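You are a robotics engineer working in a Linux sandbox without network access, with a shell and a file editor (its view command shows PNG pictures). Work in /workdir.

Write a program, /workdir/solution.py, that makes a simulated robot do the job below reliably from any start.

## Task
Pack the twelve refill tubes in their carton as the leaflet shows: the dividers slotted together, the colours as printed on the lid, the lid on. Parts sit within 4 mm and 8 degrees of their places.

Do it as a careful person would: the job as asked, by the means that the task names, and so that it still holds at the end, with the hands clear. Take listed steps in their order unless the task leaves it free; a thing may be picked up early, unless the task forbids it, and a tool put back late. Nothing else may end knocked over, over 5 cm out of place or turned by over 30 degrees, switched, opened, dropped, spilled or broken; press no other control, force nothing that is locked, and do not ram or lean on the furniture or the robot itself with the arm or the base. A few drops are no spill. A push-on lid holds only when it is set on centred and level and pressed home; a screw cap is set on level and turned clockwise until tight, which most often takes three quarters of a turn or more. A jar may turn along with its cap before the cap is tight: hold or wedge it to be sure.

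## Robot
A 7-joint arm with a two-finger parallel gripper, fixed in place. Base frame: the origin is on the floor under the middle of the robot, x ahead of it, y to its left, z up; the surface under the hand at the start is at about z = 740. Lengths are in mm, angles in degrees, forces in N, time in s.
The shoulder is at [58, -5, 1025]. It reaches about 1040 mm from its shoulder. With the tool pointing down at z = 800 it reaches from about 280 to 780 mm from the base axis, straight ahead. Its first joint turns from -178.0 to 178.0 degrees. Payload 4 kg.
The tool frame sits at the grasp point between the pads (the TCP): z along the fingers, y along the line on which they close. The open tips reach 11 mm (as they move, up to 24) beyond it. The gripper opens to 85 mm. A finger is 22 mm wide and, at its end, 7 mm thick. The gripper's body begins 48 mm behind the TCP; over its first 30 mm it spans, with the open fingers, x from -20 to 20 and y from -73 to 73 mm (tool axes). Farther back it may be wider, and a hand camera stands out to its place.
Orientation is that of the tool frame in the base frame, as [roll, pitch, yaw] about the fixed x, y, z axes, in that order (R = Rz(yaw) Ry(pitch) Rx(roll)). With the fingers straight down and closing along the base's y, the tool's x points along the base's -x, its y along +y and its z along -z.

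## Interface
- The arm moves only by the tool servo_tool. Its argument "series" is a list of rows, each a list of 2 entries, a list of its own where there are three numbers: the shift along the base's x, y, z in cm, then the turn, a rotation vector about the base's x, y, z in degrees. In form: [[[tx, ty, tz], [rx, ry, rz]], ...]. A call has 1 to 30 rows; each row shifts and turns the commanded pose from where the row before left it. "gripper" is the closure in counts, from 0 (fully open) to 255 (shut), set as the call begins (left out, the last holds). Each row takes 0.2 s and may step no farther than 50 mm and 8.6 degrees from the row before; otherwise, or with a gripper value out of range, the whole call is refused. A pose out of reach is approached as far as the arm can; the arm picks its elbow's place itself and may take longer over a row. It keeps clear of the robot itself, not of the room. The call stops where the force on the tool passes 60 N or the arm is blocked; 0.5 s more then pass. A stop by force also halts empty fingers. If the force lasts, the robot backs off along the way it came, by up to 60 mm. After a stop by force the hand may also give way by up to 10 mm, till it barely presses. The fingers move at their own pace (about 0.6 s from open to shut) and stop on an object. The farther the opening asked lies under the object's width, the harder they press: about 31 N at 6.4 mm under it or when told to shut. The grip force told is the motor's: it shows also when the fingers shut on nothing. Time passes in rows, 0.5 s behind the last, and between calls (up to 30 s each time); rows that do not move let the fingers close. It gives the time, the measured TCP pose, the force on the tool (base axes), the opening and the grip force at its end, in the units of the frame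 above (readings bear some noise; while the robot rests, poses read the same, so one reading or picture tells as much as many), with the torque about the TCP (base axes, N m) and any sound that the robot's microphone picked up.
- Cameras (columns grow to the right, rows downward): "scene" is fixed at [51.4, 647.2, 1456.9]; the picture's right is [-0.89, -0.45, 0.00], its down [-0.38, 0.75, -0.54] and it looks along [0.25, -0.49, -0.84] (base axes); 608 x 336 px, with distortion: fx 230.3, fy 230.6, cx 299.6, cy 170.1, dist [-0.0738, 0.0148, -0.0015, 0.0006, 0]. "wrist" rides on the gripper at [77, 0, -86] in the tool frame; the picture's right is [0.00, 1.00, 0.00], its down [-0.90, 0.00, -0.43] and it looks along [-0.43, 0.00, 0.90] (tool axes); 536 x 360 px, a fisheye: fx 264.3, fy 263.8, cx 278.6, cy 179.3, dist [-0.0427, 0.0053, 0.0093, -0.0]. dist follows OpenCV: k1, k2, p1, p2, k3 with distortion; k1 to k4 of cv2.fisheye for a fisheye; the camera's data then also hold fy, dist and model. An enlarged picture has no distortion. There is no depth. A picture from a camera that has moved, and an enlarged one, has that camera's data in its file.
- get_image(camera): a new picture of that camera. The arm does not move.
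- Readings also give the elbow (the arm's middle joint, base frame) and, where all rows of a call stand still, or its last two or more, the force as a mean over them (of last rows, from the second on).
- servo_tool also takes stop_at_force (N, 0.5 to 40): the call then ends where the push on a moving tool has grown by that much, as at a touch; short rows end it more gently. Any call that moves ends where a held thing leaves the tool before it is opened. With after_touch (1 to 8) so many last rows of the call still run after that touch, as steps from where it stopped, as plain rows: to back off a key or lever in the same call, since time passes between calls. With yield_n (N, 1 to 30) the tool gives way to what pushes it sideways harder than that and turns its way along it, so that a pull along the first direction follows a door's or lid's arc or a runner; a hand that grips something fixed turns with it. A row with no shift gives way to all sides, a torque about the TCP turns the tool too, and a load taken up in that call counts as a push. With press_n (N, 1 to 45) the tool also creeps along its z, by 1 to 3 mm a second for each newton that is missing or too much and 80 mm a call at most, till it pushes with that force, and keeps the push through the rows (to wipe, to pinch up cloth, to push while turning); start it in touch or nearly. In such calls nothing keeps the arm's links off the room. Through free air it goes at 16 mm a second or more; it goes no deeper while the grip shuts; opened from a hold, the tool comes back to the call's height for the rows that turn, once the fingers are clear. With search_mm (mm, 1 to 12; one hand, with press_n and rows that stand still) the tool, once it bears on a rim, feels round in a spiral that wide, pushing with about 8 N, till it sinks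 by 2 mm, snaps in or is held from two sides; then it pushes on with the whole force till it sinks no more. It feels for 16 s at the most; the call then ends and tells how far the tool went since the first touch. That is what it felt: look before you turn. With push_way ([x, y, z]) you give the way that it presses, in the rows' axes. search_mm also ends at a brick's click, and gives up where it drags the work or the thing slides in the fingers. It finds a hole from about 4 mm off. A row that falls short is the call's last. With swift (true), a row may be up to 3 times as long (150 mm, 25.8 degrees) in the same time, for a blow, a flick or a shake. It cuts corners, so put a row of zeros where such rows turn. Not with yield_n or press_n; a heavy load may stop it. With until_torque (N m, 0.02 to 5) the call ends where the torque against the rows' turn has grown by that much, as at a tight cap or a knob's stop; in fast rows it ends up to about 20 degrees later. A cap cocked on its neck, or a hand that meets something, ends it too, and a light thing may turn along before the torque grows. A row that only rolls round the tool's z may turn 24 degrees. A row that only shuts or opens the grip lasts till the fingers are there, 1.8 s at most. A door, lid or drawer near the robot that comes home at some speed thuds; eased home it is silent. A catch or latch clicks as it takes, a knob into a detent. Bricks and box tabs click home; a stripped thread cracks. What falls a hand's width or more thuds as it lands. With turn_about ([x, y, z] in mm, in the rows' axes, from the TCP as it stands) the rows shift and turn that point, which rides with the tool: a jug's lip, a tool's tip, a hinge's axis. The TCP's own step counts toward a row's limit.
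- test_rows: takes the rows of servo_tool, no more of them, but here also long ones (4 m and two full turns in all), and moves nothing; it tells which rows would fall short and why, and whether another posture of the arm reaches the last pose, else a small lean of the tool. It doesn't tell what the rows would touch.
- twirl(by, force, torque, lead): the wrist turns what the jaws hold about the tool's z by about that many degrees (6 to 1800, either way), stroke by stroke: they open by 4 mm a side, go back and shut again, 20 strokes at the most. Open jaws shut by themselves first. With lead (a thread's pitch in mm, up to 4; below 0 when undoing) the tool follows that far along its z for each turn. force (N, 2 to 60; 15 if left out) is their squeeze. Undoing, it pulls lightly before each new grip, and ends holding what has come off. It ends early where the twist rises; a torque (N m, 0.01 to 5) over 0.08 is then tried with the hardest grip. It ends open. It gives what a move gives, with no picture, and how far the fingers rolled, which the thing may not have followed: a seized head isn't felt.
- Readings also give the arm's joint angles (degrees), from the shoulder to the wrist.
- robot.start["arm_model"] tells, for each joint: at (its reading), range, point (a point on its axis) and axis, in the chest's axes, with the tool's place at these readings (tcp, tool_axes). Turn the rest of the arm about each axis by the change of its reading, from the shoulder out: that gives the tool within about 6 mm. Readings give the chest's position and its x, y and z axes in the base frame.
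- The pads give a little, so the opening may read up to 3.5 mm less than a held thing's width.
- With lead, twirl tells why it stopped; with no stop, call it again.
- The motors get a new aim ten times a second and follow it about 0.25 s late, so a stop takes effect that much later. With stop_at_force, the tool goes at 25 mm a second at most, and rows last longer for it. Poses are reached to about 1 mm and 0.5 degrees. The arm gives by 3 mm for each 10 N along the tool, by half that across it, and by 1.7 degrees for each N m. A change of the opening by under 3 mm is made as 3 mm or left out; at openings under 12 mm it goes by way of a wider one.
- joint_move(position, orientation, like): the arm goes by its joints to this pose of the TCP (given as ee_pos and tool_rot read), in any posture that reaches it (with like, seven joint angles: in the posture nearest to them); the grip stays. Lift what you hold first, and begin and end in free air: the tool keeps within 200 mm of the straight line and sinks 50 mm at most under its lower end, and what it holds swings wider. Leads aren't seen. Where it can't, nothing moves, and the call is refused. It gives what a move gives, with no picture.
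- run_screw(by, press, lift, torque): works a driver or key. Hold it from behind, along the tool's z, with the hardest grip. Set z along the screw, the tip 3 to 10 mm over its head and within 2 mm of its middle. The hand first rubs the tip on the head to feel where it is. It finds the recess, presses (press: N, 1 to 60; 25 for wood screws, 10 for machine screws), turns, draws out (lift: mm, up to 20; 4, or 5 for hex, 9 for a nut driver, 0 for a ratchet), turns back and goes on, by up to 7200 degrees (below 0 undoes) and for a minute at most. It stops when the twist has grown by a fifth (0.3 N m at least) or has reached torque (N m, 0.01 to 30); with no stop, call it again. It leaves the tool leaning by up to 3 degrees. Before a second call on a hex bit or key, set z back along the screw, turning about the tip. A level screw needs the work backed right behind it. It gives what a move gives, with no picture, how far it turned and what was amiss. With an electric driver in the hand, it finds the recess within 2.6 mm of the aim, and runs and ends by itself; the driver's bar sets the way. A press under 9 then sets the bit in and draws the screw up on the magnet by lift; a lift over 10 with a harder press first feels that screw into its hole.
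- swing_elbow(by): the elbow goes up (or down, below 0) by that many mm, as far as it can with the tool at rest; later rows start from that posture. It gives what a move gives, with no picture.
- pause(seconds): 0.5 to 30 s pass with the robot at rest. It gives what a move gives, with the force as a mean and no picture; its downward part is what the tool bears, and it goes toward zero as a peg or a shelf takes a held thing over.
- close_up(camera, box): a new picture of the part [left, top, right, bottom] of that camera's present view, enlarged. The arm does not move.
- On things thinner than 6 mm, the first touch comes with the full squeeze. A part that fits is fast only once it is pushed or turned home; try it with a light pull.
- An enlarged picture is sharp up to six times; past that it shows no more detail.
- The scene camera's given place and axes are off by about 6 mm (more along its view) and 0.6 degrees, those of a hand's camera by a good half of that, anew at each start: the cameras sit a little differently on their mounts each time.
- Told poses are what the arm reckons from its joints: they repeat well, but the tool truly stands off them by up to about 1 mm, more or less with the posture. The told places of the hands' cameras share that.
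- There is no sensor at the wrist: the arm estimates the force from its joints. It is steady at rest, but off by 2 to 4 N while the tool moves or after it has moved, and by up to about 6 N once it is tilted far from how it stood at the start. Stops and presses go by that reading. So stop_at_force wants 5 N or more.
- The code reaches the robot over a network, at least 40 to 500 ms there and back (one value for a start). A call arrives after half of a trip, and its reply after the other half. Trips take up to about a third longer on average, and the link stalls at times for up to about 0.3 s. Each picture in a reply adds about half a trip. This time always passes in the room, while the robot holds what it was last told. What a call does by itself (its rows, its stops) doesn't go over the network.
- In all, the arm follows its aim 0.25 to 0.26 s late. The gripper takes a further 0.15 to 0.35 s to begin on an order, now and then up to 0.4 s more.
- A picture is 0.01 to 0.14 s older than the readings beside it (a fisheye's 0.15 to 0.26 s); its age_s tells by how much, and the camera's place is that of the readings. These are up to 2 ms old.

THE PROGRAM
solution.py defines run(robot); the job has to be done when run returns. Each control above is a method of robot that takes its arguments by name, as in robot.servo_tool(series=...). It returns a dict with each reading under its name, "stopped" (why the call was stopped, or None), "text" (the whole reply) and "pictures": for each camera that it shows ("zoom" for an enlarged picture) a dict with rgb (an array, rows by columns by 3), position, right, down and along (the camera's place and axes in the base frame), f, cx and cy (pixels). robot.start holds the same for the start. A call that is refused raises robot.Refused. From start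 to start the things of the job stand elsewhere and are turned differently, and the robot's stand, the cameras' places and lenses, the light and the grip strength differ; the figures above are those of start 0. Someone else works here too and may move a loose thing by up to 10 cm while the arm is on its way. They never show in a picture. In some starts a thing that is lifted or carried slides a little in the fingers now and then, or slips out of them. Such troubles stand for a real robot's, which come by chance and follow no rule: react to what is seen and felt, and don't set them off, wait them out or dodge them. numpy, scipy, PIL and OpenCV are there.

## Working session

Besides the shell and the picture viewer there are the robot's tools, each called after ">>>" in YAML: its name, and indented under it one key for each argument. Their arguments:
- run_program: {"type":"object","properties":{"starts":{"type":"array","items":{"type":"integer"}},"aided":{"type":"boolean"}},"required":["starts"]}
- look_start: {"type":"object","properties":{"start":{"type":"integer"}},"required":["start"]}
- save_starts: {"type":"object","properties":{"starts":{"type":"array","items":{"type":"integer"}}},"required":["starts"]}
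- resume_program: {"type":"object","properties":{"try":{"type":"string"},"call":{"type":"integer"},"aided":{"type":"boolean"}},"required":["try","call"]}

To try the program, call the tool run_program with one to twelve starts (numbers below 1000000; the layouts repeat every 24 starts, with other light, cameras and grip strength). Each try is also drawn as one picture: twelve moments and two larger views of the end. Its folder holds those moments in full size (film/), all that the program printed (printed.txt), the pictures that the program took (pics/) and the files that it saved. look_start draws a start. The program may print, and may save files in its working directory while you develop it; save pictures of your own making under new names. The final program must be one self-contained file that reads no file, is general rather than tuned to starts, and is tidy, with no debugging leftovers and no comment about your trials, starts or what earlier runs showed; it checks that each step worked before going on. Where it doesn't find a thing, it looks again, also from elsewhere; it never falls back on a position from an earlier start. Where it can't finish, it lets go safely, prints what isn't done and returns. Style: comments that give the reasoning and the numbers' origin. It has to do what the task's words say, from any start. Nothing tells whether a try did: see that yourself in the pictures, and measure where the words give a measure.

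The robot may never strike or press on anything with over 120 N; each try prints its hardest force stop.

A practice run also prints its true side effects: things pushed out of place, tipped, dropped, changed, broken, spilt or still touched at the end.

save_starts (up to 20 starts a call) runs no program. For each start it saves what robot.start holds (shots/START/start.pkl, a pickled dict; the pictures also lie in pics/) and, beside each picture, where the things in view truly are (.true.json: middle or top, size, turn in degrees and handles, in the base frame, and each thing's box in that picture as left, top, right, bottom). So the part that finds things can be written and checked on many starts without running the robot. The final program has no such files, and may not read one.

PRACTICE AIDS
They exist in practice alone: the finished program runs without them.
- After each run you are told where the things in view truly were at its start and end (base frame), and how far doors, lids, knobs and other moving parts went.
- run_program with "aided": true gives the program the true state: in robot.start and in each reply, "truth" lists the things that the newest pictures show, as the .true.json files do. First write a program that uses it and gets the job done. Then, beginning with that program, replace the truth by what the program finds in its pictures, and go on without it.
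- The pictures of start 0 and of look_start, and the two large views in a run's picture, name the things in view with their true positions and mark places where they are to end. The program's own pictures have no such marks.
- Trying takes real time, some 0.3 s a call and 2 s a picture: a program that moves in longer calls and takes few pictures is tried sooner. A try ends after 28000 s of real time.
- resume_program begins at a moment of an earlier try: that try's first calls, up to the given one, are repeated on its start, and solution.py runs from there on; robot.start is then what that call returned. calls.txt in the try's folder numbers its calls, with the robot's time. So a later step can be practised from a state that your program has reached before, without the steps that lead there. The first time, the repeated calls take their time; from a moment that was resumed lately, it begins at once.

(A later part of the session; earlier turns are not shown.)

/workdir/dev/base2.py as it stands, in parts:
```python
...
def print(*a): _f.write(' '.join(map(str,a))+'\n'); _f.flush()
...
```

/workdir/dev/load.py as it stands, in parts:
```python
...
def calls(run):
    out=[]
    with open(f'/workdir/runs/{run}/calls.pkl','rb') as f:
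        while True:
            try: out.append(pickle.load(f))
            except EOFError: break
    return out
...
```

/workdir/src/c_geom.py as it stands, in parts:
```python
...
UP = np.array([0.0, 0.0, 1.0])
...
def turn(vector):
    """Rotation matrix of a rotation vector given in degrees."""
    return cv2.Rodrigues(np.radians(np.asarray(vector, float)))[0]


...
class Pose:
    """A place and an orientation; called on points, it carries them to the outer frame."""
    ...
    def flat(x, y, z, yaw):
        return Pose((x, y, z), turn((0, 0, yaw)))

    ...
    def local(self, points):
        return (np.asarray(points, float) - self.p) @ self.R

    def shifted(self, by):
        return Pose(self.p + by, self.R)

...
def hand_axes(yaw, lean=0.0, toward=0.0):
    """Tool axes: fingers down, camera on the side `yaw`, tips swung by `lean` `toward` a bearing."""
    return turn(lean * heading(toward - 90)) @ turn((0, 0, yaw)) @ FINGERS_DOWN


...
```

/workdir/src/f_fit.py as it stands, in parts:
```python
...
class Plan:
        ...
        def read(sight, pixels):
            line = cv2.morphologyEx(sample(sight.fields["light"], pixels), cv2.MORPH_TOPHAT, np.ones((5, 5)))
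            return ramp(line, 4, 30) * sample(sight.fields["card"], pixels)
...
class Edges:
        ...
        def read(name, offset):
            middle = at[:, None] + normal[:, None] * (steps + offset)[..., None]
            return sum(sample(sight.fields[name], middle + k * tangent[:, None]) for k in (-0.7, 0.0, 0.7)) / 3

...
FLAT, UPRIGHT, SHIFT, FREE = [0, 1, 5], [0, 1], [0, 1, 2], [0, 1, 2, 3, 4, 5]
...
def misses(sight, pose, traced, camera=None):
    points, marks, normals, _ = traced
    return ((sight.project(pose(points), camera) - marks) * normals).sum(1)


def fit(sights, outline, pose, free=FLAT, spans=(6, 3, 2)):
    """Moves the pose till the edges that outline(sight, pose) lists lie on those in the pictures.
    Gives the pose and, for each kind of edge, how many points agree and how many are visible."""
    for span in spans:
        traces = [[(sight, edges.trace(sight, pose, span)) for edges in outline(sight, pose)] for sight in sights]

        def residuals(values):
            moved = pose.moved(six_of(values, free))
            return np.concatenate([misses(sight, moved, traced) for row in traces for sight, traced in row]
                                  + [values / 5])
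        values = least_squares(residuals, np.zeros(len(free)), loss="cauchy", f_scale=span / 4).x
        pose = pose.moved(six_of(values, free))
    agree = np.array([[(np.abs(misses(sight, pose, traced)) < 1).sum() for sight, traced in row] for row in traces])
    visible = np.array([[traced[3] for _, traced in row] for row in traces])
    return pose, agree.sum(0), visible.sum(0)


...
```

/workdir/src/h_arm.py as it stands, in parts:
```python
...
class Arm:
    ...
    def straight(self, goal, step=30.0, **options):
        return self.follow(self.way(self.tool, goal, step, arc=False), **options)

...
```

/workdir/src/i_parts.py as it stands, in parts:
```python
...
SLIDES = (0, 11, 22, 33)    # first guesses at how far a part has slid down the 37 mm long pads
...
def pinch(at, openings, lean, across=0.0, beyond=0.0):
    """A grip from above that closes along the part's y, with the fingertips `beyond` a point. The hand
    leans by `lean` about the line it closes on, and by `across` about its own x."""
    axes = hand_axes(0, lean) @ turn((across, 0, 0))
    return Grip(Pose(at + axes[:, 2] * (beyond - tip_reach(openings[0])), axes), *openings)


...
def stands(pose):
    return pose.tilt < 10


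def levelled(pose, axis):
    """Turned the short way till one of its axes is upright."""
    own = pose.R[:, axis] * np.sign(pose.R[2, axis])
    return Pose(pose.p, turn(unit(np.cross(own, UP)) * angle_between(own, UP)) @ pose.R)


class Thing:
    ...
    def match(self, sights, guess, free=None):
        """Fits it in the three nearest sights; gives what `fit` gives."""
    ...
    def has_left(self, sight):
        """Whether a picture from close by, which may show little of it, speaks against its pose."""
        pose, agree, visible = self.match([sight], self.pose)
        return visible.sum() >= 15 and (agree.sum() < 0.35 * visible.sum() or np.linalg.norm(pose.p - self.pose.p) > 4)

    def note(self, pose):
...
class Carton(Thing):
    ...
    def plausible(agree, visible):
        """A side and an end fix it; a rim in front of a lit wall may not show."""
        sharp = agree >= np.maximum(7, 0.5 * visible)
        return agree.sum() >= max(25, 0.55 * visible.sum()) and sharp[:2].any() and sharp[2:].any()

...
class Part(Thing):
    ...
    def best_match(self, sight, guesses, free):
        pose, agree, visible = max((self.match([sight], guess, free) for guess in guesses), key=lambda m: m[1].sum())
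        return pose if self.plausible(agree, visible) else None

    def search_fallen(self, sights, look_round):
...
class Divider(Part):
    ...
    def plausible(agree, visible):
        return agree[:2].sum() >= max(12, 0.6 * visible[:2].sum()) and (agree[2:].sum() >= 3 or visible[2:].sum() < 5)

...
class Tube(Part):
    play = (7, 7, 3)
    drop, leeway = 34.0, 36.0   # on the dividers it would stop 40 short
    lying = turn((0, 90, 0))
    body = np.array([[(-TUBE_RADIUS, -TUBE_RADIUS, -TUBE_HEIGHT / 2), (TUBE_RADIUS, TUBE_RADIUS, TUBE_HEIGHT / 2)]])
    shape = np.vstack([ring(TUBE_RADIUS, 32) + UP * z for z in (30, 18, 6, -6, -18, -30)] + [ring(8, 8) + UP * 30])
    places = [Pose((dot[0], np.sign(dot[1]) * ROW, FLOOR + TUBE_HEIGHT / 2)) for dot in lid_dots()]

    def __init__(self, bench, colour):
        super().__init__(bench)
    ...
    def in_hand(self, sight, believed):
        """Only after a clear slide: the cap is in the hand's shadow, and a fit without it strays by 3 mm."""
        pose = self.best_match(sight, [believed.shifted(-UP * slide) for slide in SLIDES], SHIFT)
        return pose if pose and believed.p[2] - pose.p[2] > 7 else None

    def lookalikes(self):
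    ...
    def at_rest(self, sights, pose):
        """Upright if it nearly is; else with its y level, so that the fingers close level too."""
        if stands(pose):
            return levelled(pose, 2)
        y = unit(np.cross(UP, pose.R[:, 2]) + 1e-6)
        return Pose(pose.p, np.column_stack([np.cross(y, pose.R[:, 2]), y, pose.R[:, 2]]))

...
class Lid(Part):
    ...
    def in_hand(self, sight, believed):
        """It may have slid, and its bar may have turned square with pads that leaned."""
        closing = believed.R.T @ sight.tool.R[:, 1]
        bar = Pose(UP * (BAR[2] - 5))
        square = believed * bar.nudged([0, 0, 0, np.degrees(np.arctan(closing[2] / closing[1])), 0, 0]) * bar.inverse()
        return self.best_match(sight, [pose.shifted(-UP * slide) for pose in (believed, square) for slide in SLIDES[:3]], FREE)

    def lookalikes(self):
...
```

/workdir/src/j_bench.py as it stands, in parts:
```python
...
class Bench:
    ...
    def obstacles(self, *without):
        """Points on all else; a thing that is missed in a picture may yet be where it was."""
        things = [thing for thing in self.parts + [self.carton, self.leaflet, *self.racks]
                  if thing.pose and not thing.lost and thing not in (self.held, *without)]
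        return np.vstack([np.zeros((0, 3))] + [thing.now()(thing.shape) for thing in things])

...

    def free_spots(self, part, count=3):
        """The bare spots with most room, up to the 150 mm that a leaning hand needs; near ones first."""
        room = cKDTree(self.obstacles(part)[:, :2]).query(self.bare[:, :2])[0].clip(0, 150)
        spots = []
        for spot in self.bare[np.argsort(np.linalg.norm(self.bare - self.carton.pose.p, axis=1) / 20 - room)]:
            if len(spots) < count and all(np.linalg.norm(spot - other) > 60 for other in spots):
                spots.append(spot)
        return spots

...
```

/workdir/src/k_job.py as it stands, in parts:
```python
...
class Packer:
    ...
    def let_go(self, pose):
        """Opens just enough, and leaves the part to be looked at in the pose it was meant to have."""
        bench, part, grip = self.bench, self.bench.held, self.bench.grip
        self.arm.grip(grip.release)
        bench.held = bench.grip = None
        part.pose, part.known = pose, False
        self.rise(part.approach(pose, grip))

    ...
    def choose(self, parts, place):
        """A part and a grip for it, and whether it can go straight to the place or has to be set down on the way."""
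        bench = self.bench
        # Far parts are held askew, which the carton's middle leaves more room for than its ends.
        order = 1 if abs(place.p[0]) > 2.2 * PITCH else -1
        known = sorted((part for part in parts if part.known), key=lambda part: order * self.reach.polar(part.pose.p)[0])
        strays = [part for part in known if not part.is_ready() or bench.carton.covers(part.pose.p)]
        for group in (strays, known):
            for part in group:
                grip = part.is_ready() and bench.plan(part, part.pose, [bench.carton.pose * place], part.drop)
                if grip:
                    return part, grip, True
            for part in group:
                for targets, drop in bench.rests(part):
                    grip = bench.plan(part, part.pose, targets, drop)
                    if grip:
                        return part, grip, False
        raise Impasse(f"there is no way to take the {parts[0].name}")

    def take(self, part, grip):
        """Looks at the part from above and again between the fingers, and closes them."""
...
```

```bash
cd /workdir && python3 - <<'E'
def sub(path, a, b, n=1):
    s=open(path).read(); assert a in s,(path,a); open(path,'w').write(s.replace(a,b,n))
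F='src/f_fit.py'
sub(F,'''def fit(sights,''','''def softened(errors, scale):
    """Residuals whose squares sum to the Cauchy loss, so that a stray mark counts for little."""
    return scale * np.sign(errors) * np.sqrt(np.log1p((errors / scale) ** 2))


def fit(sights,''')
sub(F,'''            return np.concatenate([misses(sight, moved, traced) for row in traces for sight, traced in row]
                                  + [values / 5])
        values = least_squares(residuals, np.zeros(len(free)), loss="cauchy", f_scale=span / 4).x
''','''            errors = np.concatenate([misses(sight, moved, traced) for row in traces for sight, traced in row])
            # The pull toward the guess keeps it from drifting along edges that do not fix it.
            return np.append(softened(errors, span / 4), values / 4)
        values = least_squares(residuals, np.zeros(len(free))).x
''')
P='src/i_parts.py'
sub(P,'''    leans by `lean` about the line it closes on, and by `across` about its own x."""
    axes = hand_axes(0, lean) @ turn((across, 0, 0))
''','''    leans by `lean` about that line, and then by `across` about the part's length."""
    axes = turn((across, 0, 0)) @ hand_axes(0, lean)
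''')
sub(P,'''        return visible.sum() >= 15 and (agree.sum() < 0.35 * visible.sum() or np.linalg.norm(pose.p - self.pose.p) > 4)
''','''        if self.plausible(agree, visible):
            return np.linalg.norm(pose.p - self.pose.p) > 4
        return visible.sum() >= 15 and agree.sum() < 0.35 * visible.sum()
''')
sub(P,'''        pose, agree, visible = max((self.match([sight], guess, free) for guess in guesses), key=lambda m: m[1].sum())
        return pose if self.plausible(agree, visible) else None
''','''        return max((self.match([sight], guess, free) for guess in guesses), key=lambda match: match[1].sum())
''')
sub(P,'''        """Only after a clear slide: the cap is in the hand's shadow, and a fit without it strays by 3 mm."""
        pose = self.best_match(sight, [believed.shifted(-UP * slide) for slide in SLIDES], SHIFT)
        return pose if pose and believed.p[2] - pose.p[2] > 7 else None
''','''        """Only after a clear slide, and only if both cap and foot show: one alone leaves its distance open."""
        pose, agree, _ = self.best_match(sight, [believed.shifted(-UP * slide) for slide in SLIDES], SHIFT)
        return pose if agree[0] >= 4 and agree[1:2].sum() >= 8 and np.linalg.norm(pose.p - believed.p) > 7 else None

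    def note(self, pose):
        """How a standing one is turned does not matter."""
        super().note(Pose(pose.p) if pose and stands(pose) else pose)
''')
sub(P,'''        return self.best_match(sight, [pose.shifted(-UP * slide) for pose in (believed, square) for slide in SLIDES[:3]], FREE)
''','''        guesses = [pose.shifted(-UP * slide) for pose in (believed, square) for slide in SLIDES[:3]]
        pose, agree, visible = self.best_match(sight, guesses, FREE)
        return pose if self.plausible(agree, visible) else None
''')
sub(P,'play = (7, 7, 3)','play = (9, 9, 3)')
sub(P,'''        """Upright if it nearly is; else with its y level, so that the fingers close level too."""
        if stands(pose):
            return levelled(pose, 2)
''','''        """With its y level, so that the fingers close level too."""
''')
B='src/j_bench.py'
sub(B,'''    def free_spots(self, part, count=3):
        """The bare spots with most room, up to the 150 mm that a leaning hand needs; near ones first."""
        room = cKDTree(self.obstacles(part)[:, :2]).query(self.bare[:, :2])[0].clip(0, 150)
''','''    def free_spots(self, part, count=4):
        """The bare spots with most room, up to the 100 mm that a leaning hand needs; near ones first."""
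        room = cKDTree(self.obstacles(part)[:, :2]).query(self.bare[:, :2])[0].clip(0, 100)
''')
sub(B,'axis=1) / 20 - room','axis=1) / 8 - room')
K='src/k_job.py'
sub(K,'''        if grip:
            self.take(tube, grip)
            self.arm.straight((target * bench.grip).shifted(UP), step=2.0)
            self.let_go(target)
        tube.packed = True
''','''        try:
            if grip:
                self.take(tube, grip)
                self.arm.straight((target * bench.grip).shifted(UP), step=2.0)
                self.let_go(target)
        except Trouble as trouble:
            print("Left off centre:", trouble)
        tube.packed = True
''')
E
cat > dev/final.py <<'E'
from env import *
import re
for run in sys.argv[1:]:
    best={}
    C=calls(run); carton=None; T=[]
    for n,_,_,r in C:
        t=r.get('truth') or []
        k=[x for x in t if 'refill tube' in x['name'] and abs(x['centre'][2]-773)<1.5]
        if len(k)>=len(T) and any(x['name']=='tube carton' for x in t): T=k; carton=[x for x in t if x['name']=='tube carton'][0]
    if not carton: print(run,'no truth'); continue
    P=Pose.flat(*carton['centre'],carton['yaw']); o=[]
    L=np.array([P.local(x['centre'])[:2] for x in T]).reshape(-1,2)
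    for x,l in zip(T,L):
        u=(np.round(l[0]/44-.5)+.5)*44; v=np.sign(l[1])*22.25
        o.append((v,u,x['name'][0],*(l-(u,v))))
    o.sort()
    print(run,len(o),' '.join(f"{c}({a:.0f},{b:.0f})" for v,u,c,a,b in o),'max %.1f'%max([np.hypot(a,b) for *_,a,b in o] or [0]))
E
cd dev; python3 final.py 016_start5 016_start4 014_start0 014_start22 014_start1; cd ..; sh dev/build.sh
```

```text
016_start5 9 b(-0,1) y(-1,2) y(-0,1) r(1,-0) b(1,3) b(-1,-1) r(0,1) y(-0,0) r(1,0) max 2.9
016_start4 9 r(-4,8) y(1,-1) y(1,1) r(1,1) b(0,-1) b(-4,-4) y(-1,-0) b(2,1) r(1,-1) max 8.7
014_start0 9 r(1,3) b(1,1) y(0,-1) y(0,-2) r(2,0) b(-0,1) y(1,-1) b(0,0) r(1,-3) max 3.7
014_start22 9 b(0,-2) y(0,0) r(0,1) b(-0,0) r(-0,1) y(0,0) y(1,-2) b(-1,-0) r(-2,-3) max 3.6
014_start1 9 r(-1,3) b(-1,-1) y(1,-0) b(1,6) r(-2,-2) y(0,3) y(-1,-1) b(1,0) r(-0,-2) max 6.0
built
```

```bash
tail -1 /workdir/runs/016_start23/log.txt
```

```text
real 1822.7 cpu 232.7
```

>>> run_program:
  starts: [5,23,22,1,17,18]
  aided: true

```text
start 5: the program ran to its end; ended at 657 s after 297 calls; force stops 0; side effects: none; picture: runs/017_start5/film.png
truly, at the start (base frame, mm): tube carton middle [578.0, 160.0, 775.0], turned -83.0 degrees; short divider middle [397.0, 539.0, 770.0], turned -10.0 degrees; short divider middle [391.0, 507.0, 770.0], turned -10.0 degrees; short divider middle [385.0, 476.0, 770.0], turned -10.0 degrees; short divider middle [379.0, 445.0, 770.0], turned -10.0 degrees; short divider middle [373.0, 413.0, 770.0], turned -10.0 degrees; long divider middle [496.0, 469.0, 770.0], turned -81.0 degrees; red refill tube middle [327.0, -106.0, 770.0], turned -176.0 degrees; blue refill tube middle [513.0, -247.0, 770.0], turned 4.0 degrees; yellow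 refill tube middle [654.0, -257.0, 770.0], turned 115.0 degrees; yellow refill tube middle [330.0, -271.0, 770.0], turned -76.0 degrees; red refill tube middle [378.0, -48.0, 770.0], turned -41.0 degrees; blue refill tube middle [483.0, -86.0, 770.0], turned -100.0 degrees; blue refill tube middle [566.0, -150.0, 770.0], turned 49.0 degrees; red refill tube middle [371.0, -192.0, 770.0], turned 103.0 degrees; yellow refill tube middle [383.0, 157.0, 770.0], turned 157.0 degrees
truly, at the end (base frame, mm): tube carton middle [579.0, 159.0, 775.0], turned -83.0 degrees; short divider middle [589.0, 72.0, 763.0], turned 7.0 degrees; short divider middle [584.0, 116.0, 763.0], turned 7.0 degrees; short divider middle [579.0, 159.0, 763.0], turned 6.0 degrees; short divider middle [574.0, 203.0, 763.0], turned 7.0 degrees; short divider middle [422.0, 255.0, 741.0], turned -7.0 degrees; long divider middle [496.0, 469.0, 770.0], turned -81.0 degrees; red refill tube middle [327.0, -106.0, 770.0], turned -176.0 degrees; blue refill tube middle [513.0, -247.0, 770.0], turned 4.0 degrees; yellow refill tube middle [654.0, -257.0, 770.0], turned 115.0 degrees; yellow refill tube middle [330.0, -271.0, 770.0], turned -76.0 degrees; red refill tube middle [378.0, -48.0, 770.0], turned -41.0 degrees; blue refill tube middle [483.0, -86.0, 770.0], turned -100.0 degrees; blue refill tube middle [566.0, -150.0, 770.0], turned 49.0 degrees; red refill tube middle [371.0, -192.0, 770.0], turned 103.0 degrees; yellow refill tube middle [383.0, 157.0, 770.0], turned 157.0 degrees
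Again: the short divider slipped out of the fingers
Again: the fingers closed to 0 mm on the short divider
Again: the fingers closed to 0 mm on the short divider
Again: the short divider slipped out of the fingers
Again: the fingers closed to 0 mm on the short divider
Again: the fingers closed to 0 mm on the short divider
Again: the short divider slipped out of the fingers
Again: the fingers closed to 0 mm on the short divider
Again: the short divider was not between the fingers
Again: the fingers closed to 0 mm on the short divider
Again: the fingers closed to 0 mm on the short divider
Stopped: a short divider would not go in
Not packed: short divider, long divider, red tube, red tube, red tube, red tube, blue tube, blue tube, blue tube, blue tube, yellow tube, yellow tube, yellow tube, yellow tube, lid

start 23: the program ran to its end; ended at 641 s after 357 calls; force stops 0; side effects: none; picture: runs/017_start23/film.png
truly, at the start (base frame, mm): tube carton middle [460.0, -511.0, 775.0], turned 177.0 degrees; short divider middle [764.0, -343.0, 770.0], turned -99.0 degrees; short divider middle [732.0, -338.0, 770.0], turned -99.0 degrees; short divider middle [701.0, -333.0, 770.0], turned -99.0 degrees; short divider middle [669.0, -329.0, 770.0], turned -99.0 degrees; short divider middle [637.0, -324.0, 770.0], turned -99.0 degrees; long divider middle [759.0, -443.0, 770.0], turned 177.0 degrees; red refill tube middle [35.0, -308.0, 770.0], turned 4.0 degrees; blue refill tube middle [43.0, -496.0, 770.0], turned 25.0 degrees; yellow refill tube middle [384.0, -403.0, 770.0], turned 143.0 degrees; yellow refill tube middle [173.0, -564.0, 770.0], turned 4.0 degrees; red refill tube middle [175.0, -492.0, 770.0], turned -179.0 degrees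; blue refill tube middle [215.0, -376.0, 770.0], turned -77.0 degrees; blue refill tube middle [280.0, -454.0, 770.0], turned -63.0 degrees; red refill tube middle [115.0, -410.0, 770.0], turned 66.0 degrees; yellow refill tube middle [554.0, -294.0, 770.0], turned -33.0 degrees
truly, at the end (base frame, mm): tube carton middle [461.0, -511.0, 775.0], turned 175.0 degrees; tube carton lid middle [461.0, -511.0, 812.0], turned 175.0 degrees; leaflet middle [405.0, -765.0, 873.0], turned 178.0 degrees; short divider holder middle [703.0, -333.0, 752.0], turned -100.0 degrees; long divider holder middle [759.0, -443.0, 752.0], turned 176.0 degrees
Again: the blue tube slipped out of the fingers
Packed.

start 22: the program ran to its end; ended at 2301 s after 1171 calls; force stops 0; side effects: none; picture: runs/017_start22/film.png
truly, at the start (base frame, mm): tube carton middle [525.0, 465.0, 775.0], turned 128.0 degrees; short divider middle [90.0, 618.0, 770.0], turned 58.0 degrees; short divider middle [117.0, 601.0, 770.0], turned 58.0 degrees; short divider middle [144.0, 584.0, 770.0], turned 58.0 degrees; short divider middle [171.0, 567.0, 770.0], turned 58.0 degrees; short divider middle [198.0, 550.0, 770.0], turned 58.0 degrees; long divider middle [271.0, 617.0, 770.0], turned -42.0 degrees; red refill tube middle [421.0, 612.0, 770.0], turned -143.0 degrees; blue refill tube middle [656.0, 324.0, 770.0], turned -34.0 degrees; yellow refill tube middle [285.0, 501.0, 770.0], turned -68.0 degrees; yellow refill tube middle [726.0, 142.0, 770.0], turned 87.0 degrees; red refill tube middle [440.0, 263.0, 770.0], turned 35.0 degrees; blue refill tube middle [704.0, 217.0, 770.0], turned -104.0 degrees; blue refill tube middle [624.0, 173.0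, 770.0], turned 157.0 degrees; red refill tube middle [691.0, 27.0, 770.0], turned 103.0 degrees; yellow refill tube middle [354.0, 421.0, 770.0], turned 41.0 degrees
truly, at the end (base frame, mm): tube carton middle [526.0, 468.0, 775.0], turned 129.0 degrees; short divider middle [553.0, 434.0, 763.0], turned 39.0 degrees; short divider middle [526.0, 468.0, 763.0], turned 39.0 degrees; short divider middle [498.0, 503.0, 763.0], turned 39.0 degrees; short divider middle [471.0, 537.0, 763.0], turned 39.0 degrees; long divider middle [525.0, 468.0, 763.0], turned -51.0 degrees; red refill tube middle [502.0, 533.0, 773.0], turned 97.0 degrees; blue refill tube middle [468.0, 506.0, 773.0], turned 26.0 degrees; yellow refill tube middle [521.0, 438.0, 773.0], turned 43.0 degrees; yellow refill tube middle [529.0, 499.0, 773.0], turned 79.0 degrees; red refill tube middle [443.0, 542.0, 773.0], turned 119.0 degrees; blue refill tube middle [585.0, 430.0, 773.0], turned -123.0 degrees; red refill tube middle [550.0, 403.0, 773.0], turned 137.0 degrees; yellow refill tube middle [496.0, 472.0, 773.0], turned 26.0 degrees; yellow refill tube middle [558.0, 466.0, 773.0], turned 152.0 degrees; blue refill tube middle [473.0, 566.0, 773.0], turned -40.0 degrees
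Again: the carton was not where it had been seen
Again: the carton was not where it had been seen
Again: the carton was not where it had been seen
Again: the carton was not where it had been seen
Again: the carton was not where it had been seen
Again: the carton was not where it had been seen
Again: the carton was not where it had been seen
Again: the carton was not where it had been seen
Again: the carton was not where it had been seen
Again: the carton was not where it had been seen
Again: the carton was not where it had been seen
Again: the carton was not where it had been seen
Stopped: a lid would not go in
Not packed: lid

start 1: the program ran to its end; ended at 610 s after 339 calls; force stops 0; side effects: none; picture: runs/017_start1/film.png
truly, at the start (base frame, mm): tube carton middle [350.0, 546.0, 775.0], turned -42.0 degrees; short divider middle [-45.0, 734.0, 770.0], turned 39.0 degrees; short divider middle [-24.0, 709.0, 770.0], turned 39.0 degrees; short divider middle [-4.0, 684.0, 770.0], turned 39.0 degrees; short divider middle [16.0, 660.0, 770.0], turned 39.0 degrees; short divider middle [37.0, 635.0, 770.0], turned 39.0 degrees; long divider middle [94.0, 766.0, 770.0], turned -43.0 degrees; red refill tube middle [357.0, 687.0, 770.0], turned -10.0 degrees; blue refill tube middle [642.0, 443.0, 770.0], turned 38.0 degrees; yellow refill tube middle [332.0, 420.0, 770.0], turned -151.0 degrees; yellow refill tube middle [534.0, 501.0, 770.0], turned 7.0 degrees; red refill tube middle [698.0, 312.0, 770.0], turned -7.0 degrees; blue refill tube middle [180.0, 541.0, 770.0], turned -157.0 degrees; blue refill tube middle [234.0, 414.0, 770.0], turned 69.0 degrees; red refill tube middle [301.0, 342.0, 770.0], turned 154.0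 degrees; yellow refill tube middle [621.0, 212.0, 770.0], turned -41.0 degrees
truly, at the end (base frame, mm): tube carton middle [352.0, 546.0, 775.0], turned -42.0 degrees; tube carton lid middle [353.0, 545.0, 812.0], turned -42.0 degrees; leaflet middle [489.0, 825.0, 873.0], turned -55.0 degrees; long divider holder middle [95.0, 767.0, 752.0], turned -43.0 degrees; short divider holder middle [-4.0, 684.0, 752.0], turned 39.0 degrees
Packed.

start 17: the program ran to its end; ended at 598 s after 334 calls; force stops 0; side effects: none; picture: runs/017_start17/film.png
truly, at the start (base frame, mm): tube carton middle [392.0, 527.0, 775.0], turned 50.0 degrees; short divider middle [80.0, 633.0, 770.0], turned 45.0 degrees; short divider middle [103.0, 610.0, 770.0], turned 45.0 degrees; short divider middle [125.0, 587.0, 770.0], turned 45.0 degrees; short divider middle [148.0, 565.0, 770.0], turned 45.0 degrees; short divider middle [170.0, 542.0, 770.0], turned 45.0 degrees; long divider middle [171.0, 684.0, 770.0], turned -44.0 degrees; red refill tube middle [564.0, 515.0, 770.0], turned 135.0 degrees; blue refill tube middle [501.0, 414.0, 770.0], turned 130.0 degrees; yellow refill tube middle [565.0, 375.0, 770.0], turned 31.0 degrees; yellow refill tube middle [496.0, 189.0, 770.0], turned -34.0 degrees; red refill tube middle [546.0, 288.0, 770.0], turned 29.0 degrees; blue refill tube middle [396.0, 261.0, 770.0], turned 172.0 degrees; blue refill tube middle [655.0, 227.0, 770.0], turned 19.0 degrees; red refill tube middle [437.0, 216.0, 770.0], turned 1.0 degrees; yellow refill tube middle [320.0, 346.0, 770.0], turned -12.0 degrees
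truly, at the end (base frame, mm): tube carton middle [391.0, 529.0, 775.0], turned 50.0 degrees; short divider middle [334.0, 462.0, 763.0], turned 140.0 degrees; short divider middle [362.0, 495.0, 763.0], turned 140.0 degrees; short divider middle [391.0, 529.0, 763.0], turned 140.0 degrees; short divider middle [419.0, 562.0, 763.0], turned 140.0 degrees; short divider middle [447.0, 596.0, 763.0], turned 140.0 degrees; long divider middle [390.0, 529.0, 763.0], turned -130.0 degrees; red refill tube middle [331.0, 492.0, 773.0], turned -97.0 degrees; blue refill tube middle [479.0, 599.0, 773.0], turned 119.0 degrees; yellow refill tube middle [388.0, 560.0, 773.0], turned 171.0 degrees; yellow refill tube middle [395.0, 498.0, 773.0], turned -64.0 degrees; red refill tube middle [337.0, 430.0, 773.0], turned 58.0 degrees; blue refill tube middle [298.0, 461.0, 773.0], turned -165.0 degrees; blue refill tube middle [366.0, 465.0, 773.0], turned 108.0 degrees; red refill tube middle [446.0, 627.0, 773.0], turned 92.0 degrees; yellow refill tube middle [422.0, 532.0, 773.0], turned -73.0 degrees
Again: the lid was not between the fingers
Stopped: there is no way to take the lid
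Not packed: lid

start 18: the program ran to its end; ended at 705 s after 332 calls; force stops 0; side effects: none; picture: runs/017_start18/film.png
truly, at the start (base frame, mm): tube carton middle [469.0, 325.0, 775.0], turned 129.0 degrees; short divider middle [11.0, 567.0, 770.0], turned 64.0 degrees; short divider middle [40.0, 553.0, 770.0], turned 64.0 degrees; short divider middle [68.0, 539.0, 770.0], turned 64.0 degrees; short divider middle [97.0, 525.0, 770.0], turned 64.0 degrees; short divider middle [126.0, 511.0, 770.0], turned 64.0 degrees; long divider middle [226.0, 541.0, 770.0], turned -53.0 degrees; red refill tube middle [573.0, 122.0, 770.0], turned -100.0 degrees; blue refill tube middle [609.0, 422.0, 770.0], turned -118.0 degrees; yellow refill tube middle [690.0, 273.0, 770.0], turned -16.0 degrees; yellow refill tube middle [434.0, 134.0, 770.0], turned 134.0 degrees; red refill tube middle [644.0, 366.0, 770.0], turned 82.0 degrees; blue refill tube middle [326.0, 301.0, 770.0], turned -45.0 degrees; blue refill tube middle [624.0, -8.0, 770.0], turned 168.0 degrees; red refill tube middle [685.0, 113.0, 770.0], turned 78.0 degrees; yellow refill tube middle [755.0, 243.0, 770.0], turned -153.0 degrees
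truly, at the end (base frame, mm): tube carton middle [470.0, 326.0, 775.0], turned 129.0 degrees; tube carton lid middle [470.0, 327.0, 812.0], turned -51.0 degrees; leaflet middle [591.0, 647.0, 873.0], turned -44.0 degrees; long divider holder middle [226.0, 541.0, 752.0], turned -53.0 degrees
Packed.
```

```bash
cd /workdir; for r in runs/017_*; do echo == $r; grep -h 'inspect\|^in hand\|unknown\|way fault\|real\|tamped\|left lid' $r/log.txt | cut -c1-200; done; cd dev; python3 final.py $(cd ../runs; ls -d 017_*)
```

```text
== runs/017_start1
way fault [1.0, 2.0, 2.0, 2.0, 2.0]
unknown []
inspect [[0.0, 0.3], [0.5, 0.2], [0.2, 1.1], [0.6, 0.1], [0.4, 0.6], [0.0, 0.6], [0.0, 1.0], [1.0, 0.2], [0.2, 1.6], [0.1, 0.7], [0.4, 0.0], [0.2, 0.1]]
in hand [ 0.36  0.56 -0.6 ] [-0.5   0.52  0.05]
in hand [ 0.06 -0.02  0.08] [ 0.02 -0.04 -0.04]
left lid 0.00 -0.61
real 517.1 cpu 39.1
== runs/017_start17
way fault [2.0, 3.0, 3.0, 3.0, 3.0]
unknown []
inspect [[0.2, 0.3], [0.5, 0.1], [0.9, 0.3], [0.2, 0.5], [1.6, 4.7], [0.0, 0.7], [1.1, 0.5], [0.3, 0.4], [0.1, 0.5], [0.2, 0.4], [0.4, 0.8], [0.1, 0.5]]
real 488.3 cpu 42.0
== runs/017_start18
unknown []
inspect [[0.9, 0.2], [0.7, 1.7], [0.3, 1.5], [1.1, 2.4], [1.0, 0.8], [0.3, 0.7], [0.7, 3.2], [1.3, 0.5], [1.2, 0.6], [0.3, 0.2], [0.1, 0.2], [0.5, 0.1]]
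in hand [-1.03 -0.23 -5.27] [-0.68 -0.73 -0.19]
left lid 0.00 2.9
real 566.0 cpu 41.6
== runs/017_start22
unknown []
inspect [[0.3, 4.2], [0.0, 0.7], [0.0, 1.4], [0.0, 0.6], [0.7, 0.9], [2.5, 2.1], [0.7, 2.0], [0.2, 1.4], [0.3, 2.0], [0.4, 0.1], [1.5, 0.7], [0.4, 1.4]]
in hand [-2.36 -0.02  0.42] [0.75 0.46 0.07]
in hand [-0.04 -0.   -0.12] [-0.02  0.07 -0.01]
in hand [-0.02  0.02 -0.06] [ 0.03  0.02 -0.01]
in hand [ 0.11 -0.02  0.13] [-0.   -0.15 -0.09]
in hand [-0.02 -0.08 -0.04] [-0.05  0.02 -0.03]
in hand [0.04 0.08 0.09] [ 0.05 -0.05  0.02]
in hand [ 0.01  0.25 -0.07] [0.1  0.01 0.07]
in hand [-0.01 -0.26  0.01] [-0.01 -0.02 -0.11]
in hand [-0.06 -0.02 -0.13] [-0.    0.06 -0.02]
in hand [0.12 0.05 0.2 ] [ 0.01 -0.11  0.03]
in hand [-0.06 -0.19 -0.06] [ 0.    0.04 -0.08]
in hand [ 0.02  0.15 -0.05] [ 0.02 -0.01  0.06]
in hand [-0.35  0.55 -0.03] [0.4  0.47 0.29]
in hand [-0.02  0.   -0.14] [ 0.01  0.06 -0.02]
in hand [0.03 0.05 0.15] [ 0.05 -0.07  0.01]
in hand [ 0.02  0.12 -0.13] [0.05 0.03 0.02]
in hand [-0.02 -0.18 -0.01] [-0.08  0.01 -0.05]
in hand [0.07 0.12 0.16] [ 0.07 -0.07  0.04]
in hand [-0.01  0.04 -0.1 ] [ 0.08  0.01 -0.01]
in hand [-0.02 -0.1  -0.  ] [-0.06  0.01 -0.02]
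in hand [-0.05  0.02 -0.1 ] [-0.01  0.06  0.03]
in hand [ 0.04 -0.04  0.08] [ 0.07 -0.06 -0.03]
in hand [0.04 0.15 0.01] [ 0.01 -0.    0.06]
in hand [ 0.02 -0.06  0.05] [-0.01 -0.03 -0.02]
in hand [-1.58  0.6  -0.04] [0.29 0.58 0.27]
in hand [ 0.03 -0.17  0.14] [ 0.03 -0.05 -0.08]
in hand [-0.01  0.05 -0.04] [0.02 0.01 0.03]
in hand [-0.    0.28 -0.16] [0.06 0.05 0.14]
in hand [ 0.01 -0.18  0.11] [ 0.01 -0.04 -0.08]
in hand [ 0.01 -0.14  0.05] [-0.02 -0.03 -0.06]
in hand [-0.02  0.17 -0.14] [0.05 0.06 0.09]
in hand [ 0.   -0.25  0.08] [-0.03 -0.03 -0.1 ]
in hand [-0.03  0.16 -0.09] [0.05 0.03 0.05]
in hand [ 0.02  0.17 -0.06] [0.05 0.02 0.07]
in hand [ 0.04 -0.09  0.15] [-0.04 -0.06 -0.03]
in hand [-0.04  0.   -0.09] [ 0.02  0.03 -0.  ]
in hand [-0.91  1.2   0.04] [0.43 0.54 0.32]
in hand [-0.07 -0.22 -0.14] [-0.05  0.06 -0.08]
in hand [ 0.07 -0.02  0.2 ] [ 0.03 -0.1  -0.03]
in hand [ 0.04  0.05 -0.04] [ 0.02 -0.04 -0.03]
in hand [-0.04  0.15 -0.16] [0.06 0.06 0.05]
in hand [-0.02 -0.08 -0.03] [-0.01  0.02 -0.03]
in hand [ 0.03  0.21 -0.03] [ 0.06 -0.02  0.06]
in hand [0.06 0.04 0.15] [ 0.03 -0.07  0.  ]
in hand [-0.04 -0.26 -0.03] [-0.05  0.01 -0.1 ]
in hand [ 0.02  0.27 -0.14] [0.05 0.04 0.12]
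in hand [-0.02 -0.38  0.07] [-0.06 -0.02 -0.14]
in hand [0.07 0.07 0.22] [ 0.07 -0.1   0.02]
in hand [-1.54  0.38 -0.05] [0.25 0.54 0.1 ]
in hand [0.09 0.52 0.06] [ 0.08 -0.03  0.2 ]
in hand [-0.04  0.05 -0.15] [ 0.07  0.06 -0.01]
in hand [ 0.06 -0.05  0.13] [ 0.02 -0.07  0.  ]
in hand [-0.03  0.05 -0.09] [-0.02  0.05  0.03]
in hand [0.06 0.06 0.13] [ 0.03 -0.06  0.02]
in hand [ 0.03 -0.    0.04] [-0.   -0.02  0.02]
in hand [-0.05 -0.05 -0.13] [-0.01  0.04 -0.02]
in hand [-0.02 -0.03 -0.06] [ 0.    0.04 -0.01]
in hand [0.09 0.22 0.15] [ 0.07 -0.1   0.08]
in hand [-0.05 -0.22 -0.09] [-0.03  0.04 -0.08]
in hand [ 0.01  0.09 -0.01] [0.04 0.   0.03]
in hand [-0.76  0.86  0.  ] [0.4  0.51 0.2 ]
in hand [-0.01  0.16 -0.04] [0.04 0.02 0.05]
in hand [ 0.02  0.17 -0.03] [ 0.06 -0.    0.04]
in hand [-0.02 -0.17 -0.04] [ 0.01 -0.02 -0.1 ]
in hand [-0.02 -0.07 -0.07] [-0.01  0.03 -0.03]
in hand [0.09 0.02 0.21] [-0.01 -0.1   0.02]
in hand [-0.08 -0.01 -0.25] [ 0.04  0.09 -0.01]
in hand [0.07 0.23 0.11] [ 0.09 -0.07  0.07]
in hand [-0.03 -0.25 -0.01] [-0.05  0.01 -0.08]
in hand [ 0.03  0.21 -0.07] [ 0.07 -0.    0.07]
in hand [0.03 0.04 0.03] [-0.01 -0.02  0.03]
in hand [-0.03 -0.23  0.03] [-0.01 -0.01 -0.09]
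in hand [-1.96  0.58  0.12] [0.35 0.53 0.28]
in hand [0.02 0.03 0.04] [ 0.02 -0.01  0.02]
in hand [ 0.04 -0.02  0.09] [ 0.04 -0.05 -0.02]
in hand [-0.01 -0.07 -0.  ] [-0.03  0.03  0.09]
in hand [-0.06  0.09 -0.19] [0.04 0.09 0.03]
in hand [-0.03 -0.06 -0.02] [-0.01  0.01 -0.02]
in hand [ 0.04  0.14 -0.01] [ 0.08 -0.01  0.07]
in hand [ 0.01 -0.1   0.01] [-0.06 -0.   -0.02]
in hand [-0.02  0.13 -0.03] [0.06 0.03 0.05]
in hand [ 0.07 -0.28  0.2 ] [ 0.   -0.12 -0.1 ]
in hand [-0.03  0.14 -0.13] [0.01 0.06 0.06]
in hand [0.   0.03 0.03] [-0.02 -0.02  0.03]
in hand [-1.52 -0.2   0.25] [0.4  0.46 0.14]
in hand [-0.03  0.02 -0.11] [-0.05  0.05  0.03]
in hand [0.05 0.09 0.18] [ 0.03 -0.07  0.03]
in hand [-0.01  0.18 -0.18] [0.1  0.04 0.05]
in hand [-0.01  0.02 -0.05] [-0.02  0.02  0.01]
in hand [-0.02 -0.17 -0.02] [-0.08  0.01 -0.05]
in hand [0.09 0.05 0.17] [ 0.08 -0.11  0.01]
in hand [-0.08 -0.19 -0.17] [-0.02  0.07 -0.08]
in hand [0.08 0.16 0.18] [ 0.02 -0.08  0.07]
in hand [-0.    0.21 -0.13] [0.09 0.04 0.09]
in hand [-0.05 -0.3  -0.03] [-0.08  0.02 -0.11]
in hand [0.04 0.15 0.03] [ 0.09 -0.03  0.03]
in hand [-0.45  1.61  0.06] [0.36 0.51 0.44]
in hand [-0.05 -0.15 -0.07] [ 0.    0.02 -0.08]
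in hand [ 0.06 -0.    0.13] [ 0.   -0.07 -0.  ]
in hand [-0.01 -0.14 -0.09] [-0.01 -0.01 -0.12]
in hand [-0.01  0.18 -0.07] [0.1  0.02 0.03]
in hand [ 0.1  -0.04  0.25] [-0.04 -0.11  0.01]
in hand [-0.03  0.01 -0.17] [ 0.02  0.04 -0.02]
in hand [-0.03  0.1  -0.15] [0.03 0.07 0.03]
in hand [ 0.03 -0.28  0.17] [-0.06 -0.09 -0.11]
in hand [0.07 0.12 0.11] [ 0.06 -0.07  0.04]
in hand [-0.03  0.   -0.08] [0.   0.04 0.  ]
in hand [0.06 0.18 0.09] [ 0.11 -0.05  0.05]
in hand [0.25 0.07 0.18] [0.48 0.48 0.29]
in hand [0.08 0.08 0.14] [-0.   -0.07  0.01]
in hand [-0.09 -0.14 -0.17] [-0.04  0.08 -0.05]
in hand [0.14 0.12 0.17] [ 0.09 -0.18 -0.09]
in hand [-0.03 -0.15 -0.04] [ 0.03  0.02 -0.08]
in hand [-0.02  0.15 -0.09] [-0.01  0.02  0.06]
in hand [ 0.03  0.08 -0.01] [ 0.03 -0.02  0.02]
in hand [ 0.04 -0.32  0.12] [-0.05 -0.06 -0.12]
in hand [-0.05  0.14 -0.09] [0.06 0.05 0.05]
in hand [ 0.05  0.15 -0.01] [ 0.07 -0.04  0.04]
in hand [ 0.02 -0.05  0.04] [-0.03 -0.03 -0.01]
in hand [-0.03 -0.09 -0.05] [ 0.03  0.02 -0.05]
in hand [ 1.64  1.22 -0.11] [0.32 0.52 0.56]
in hand [0.03 0.22 0.01] [ 0.03 -0.02  0.07]
in hand [-0.05 -0.21 -0.03] [ 0.01  0.01 -0.1 ]
in hand [0.18 0.12 0.37] [ 0.06 -0.21  0.01]
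in hand [-0.11 -0.05 -0.33] [ 0.01  0.14 -0.03]
in hand [0.03 0.11 0.04] [ 0.01 -0.02  0.05]
in hand [ 0.05 -0.03  0.06] [ 0.01 -0.05 -0.  ]
in hand [-0.02  0.06 -0.08] [-0.02  0.03  0.02]
in hand [0.01 0.02 0.02] [ 0.06 -0.02 -0.01]
in hand [-0.03 -0.07 -0.14] [-0.02  0.06 -0.01]
in hand [0.02 0.05 0.05] [ 0.04 -0.02 -0.  ]
in hand [-0.02 -0.11 -0.03] [ 0.03  0.01 -0.04]
in hand [ 0.    0.82 -0.18] [0.37 0.52 0.47]
in hand [-0.01 -0.05  0.01] [-0.02 -0.01 -0.02]
in hand [-0.01 -0.12 -0.  ] [-0.01  0.   -0.05]
in hand [-0.01  0.04 -0.12] [ 0.06 -0.02 -0.05]
in hand [0.05 0.   0.1 ] [-0.02 -0.05 -0.  ]
in hand [ 0.02 -0.1   0.1 ] [-0.04 -0.04 -0.03]
in hand [ 0.02  0.09 -0.03] [ 0.11 -0.03 -0.  ]
in hand [0.01 0.05 0.01] [-0.05  0.01  0.03]
in hand [-0.01  0.06 -0.01] [0.01 0.   0.03]
in hand [ 0.03 -0.18  0.01] [ 0.03 -0.03 -0.09]
in hand [-0.01 -0.   -0.03] [-0.01  0.02  0.  ]
in hand [0.   0.01 0.02] [ 0.01 -0.01  0.01]
real 2411.5 cpu 497.9
== runs/017_start23
unknown []
tamped 0.37
inspect [[0.7, 0.1], [0.5, 0.4], [0.4, 0.8], [0.3, 0.1], [0.3, 1.5], [0.2, 0.4], [0.2, 0.2], [0.5, 0.7], [1.0, 1.4], [0.4, 0.4], [0.6, 0.3], [1.2, 0.8]]
way fault [1.0, 3.0, 4.0, 4.0, 6.0]
in hand [ 0.25  0.64 -1.79] [ 0.06  0.7  -0.28]
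left lid 0.00 -0.56
real 523.4 cpu 38.1
== runs/017_start5
unknown ['yellow tube']
real 520.0 cpu 83.5
017_start1 9 r(-0,1) b(-0,-1) y(0,0) b(-0,-0) r(1,-0) y(-0,1) y(-0,-0) b(0,-2) r(1,-2) max 2.0
017_start17 9 r(-1,-0) b(1,0) y(1,-1) y(0,0) b(0,-0) b(-2,5) r(-1,-0) y(-0,-0) r(0,-1) max 5.6
017_start18 9 b(0,-0) y(0,0) r(1,-1) b(-0,-3) r(-0,1) y(-0,-0) y(-0,-0) b(1,-1) r(1,1) max 2.5
017_start22 9 b(-1,0) y(0,0) r(-0,-0) b(-2,-1) r(0,0) y(2,1) y(-0,-1) b(0,-1) r(-0,-4) max 4.3
017_start23 9 r(-0,-1) b(-0,-1) y(-0,0) y(-1,-1) r(0,1) b(-1,2) b(-0,-1) y(0,-0) r(-0,-1) max 1.9
017_start5 0  max 0.0
```

```bash
cd /workdir; ls; wc -l src/*.py dev/*.py; ls runs | tail -20
```

```text
__pycache__
dev
exp
pics
runs
shots
solution.py
src
src_v1
start0
tmp
    17 src/a_head.py
    23 src/b_const.py
    88 src/c_geom.py
    41 src/c_hand.py
    66 src/d_view.py
    62 src/e_sight.py
   179 src/f_fit.py
   154 src/g_things.py
   114 src/h_arm.py
   490 src/i_parts.py
   168 src/j_bench.py
   419 src/k_job.py
    29 dev/base0.py
    50 dev/base1.py
    71 dev/base2.py
    52 dev/calib0.py
    19 dev/cam0.py
    22 dev/env.py
    17 dev/final.py
    17 dev/load.py
    36 dev/meas.py
    38 dev/meas2.py
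    17 dev/meas3.py
    22 dev/mont.py
    17 dev/orth.py
    32 dev/rec.py
    12 dev/sheet.py
    15 dev/show.py
     7 dev/show2.py
    18 dev/slide.py
    12 dev/survey_run.py
    13 dev/t1.py
    25 dev/t10.py
    27 dev/t11.py
    23 dev/t12.py
    19 dev/t2.py
    16 dev/t3.py
    32 dev/t4.py
    18 dev/t5.py
    25 dev/t6.py
    17 dev/t7.py
    22 dev/t8.py
    25 dev/t9.py
  2586 total
013_start23
013_start5
014_start0
014_start1
014_start22
014_start23
014_start4
014_start5
015_start0
015_start18
015_start5
016_start23
016_start4
016_start5
017_start1
017_start17
017_start18
017_start22
017_start23
017_start5
```

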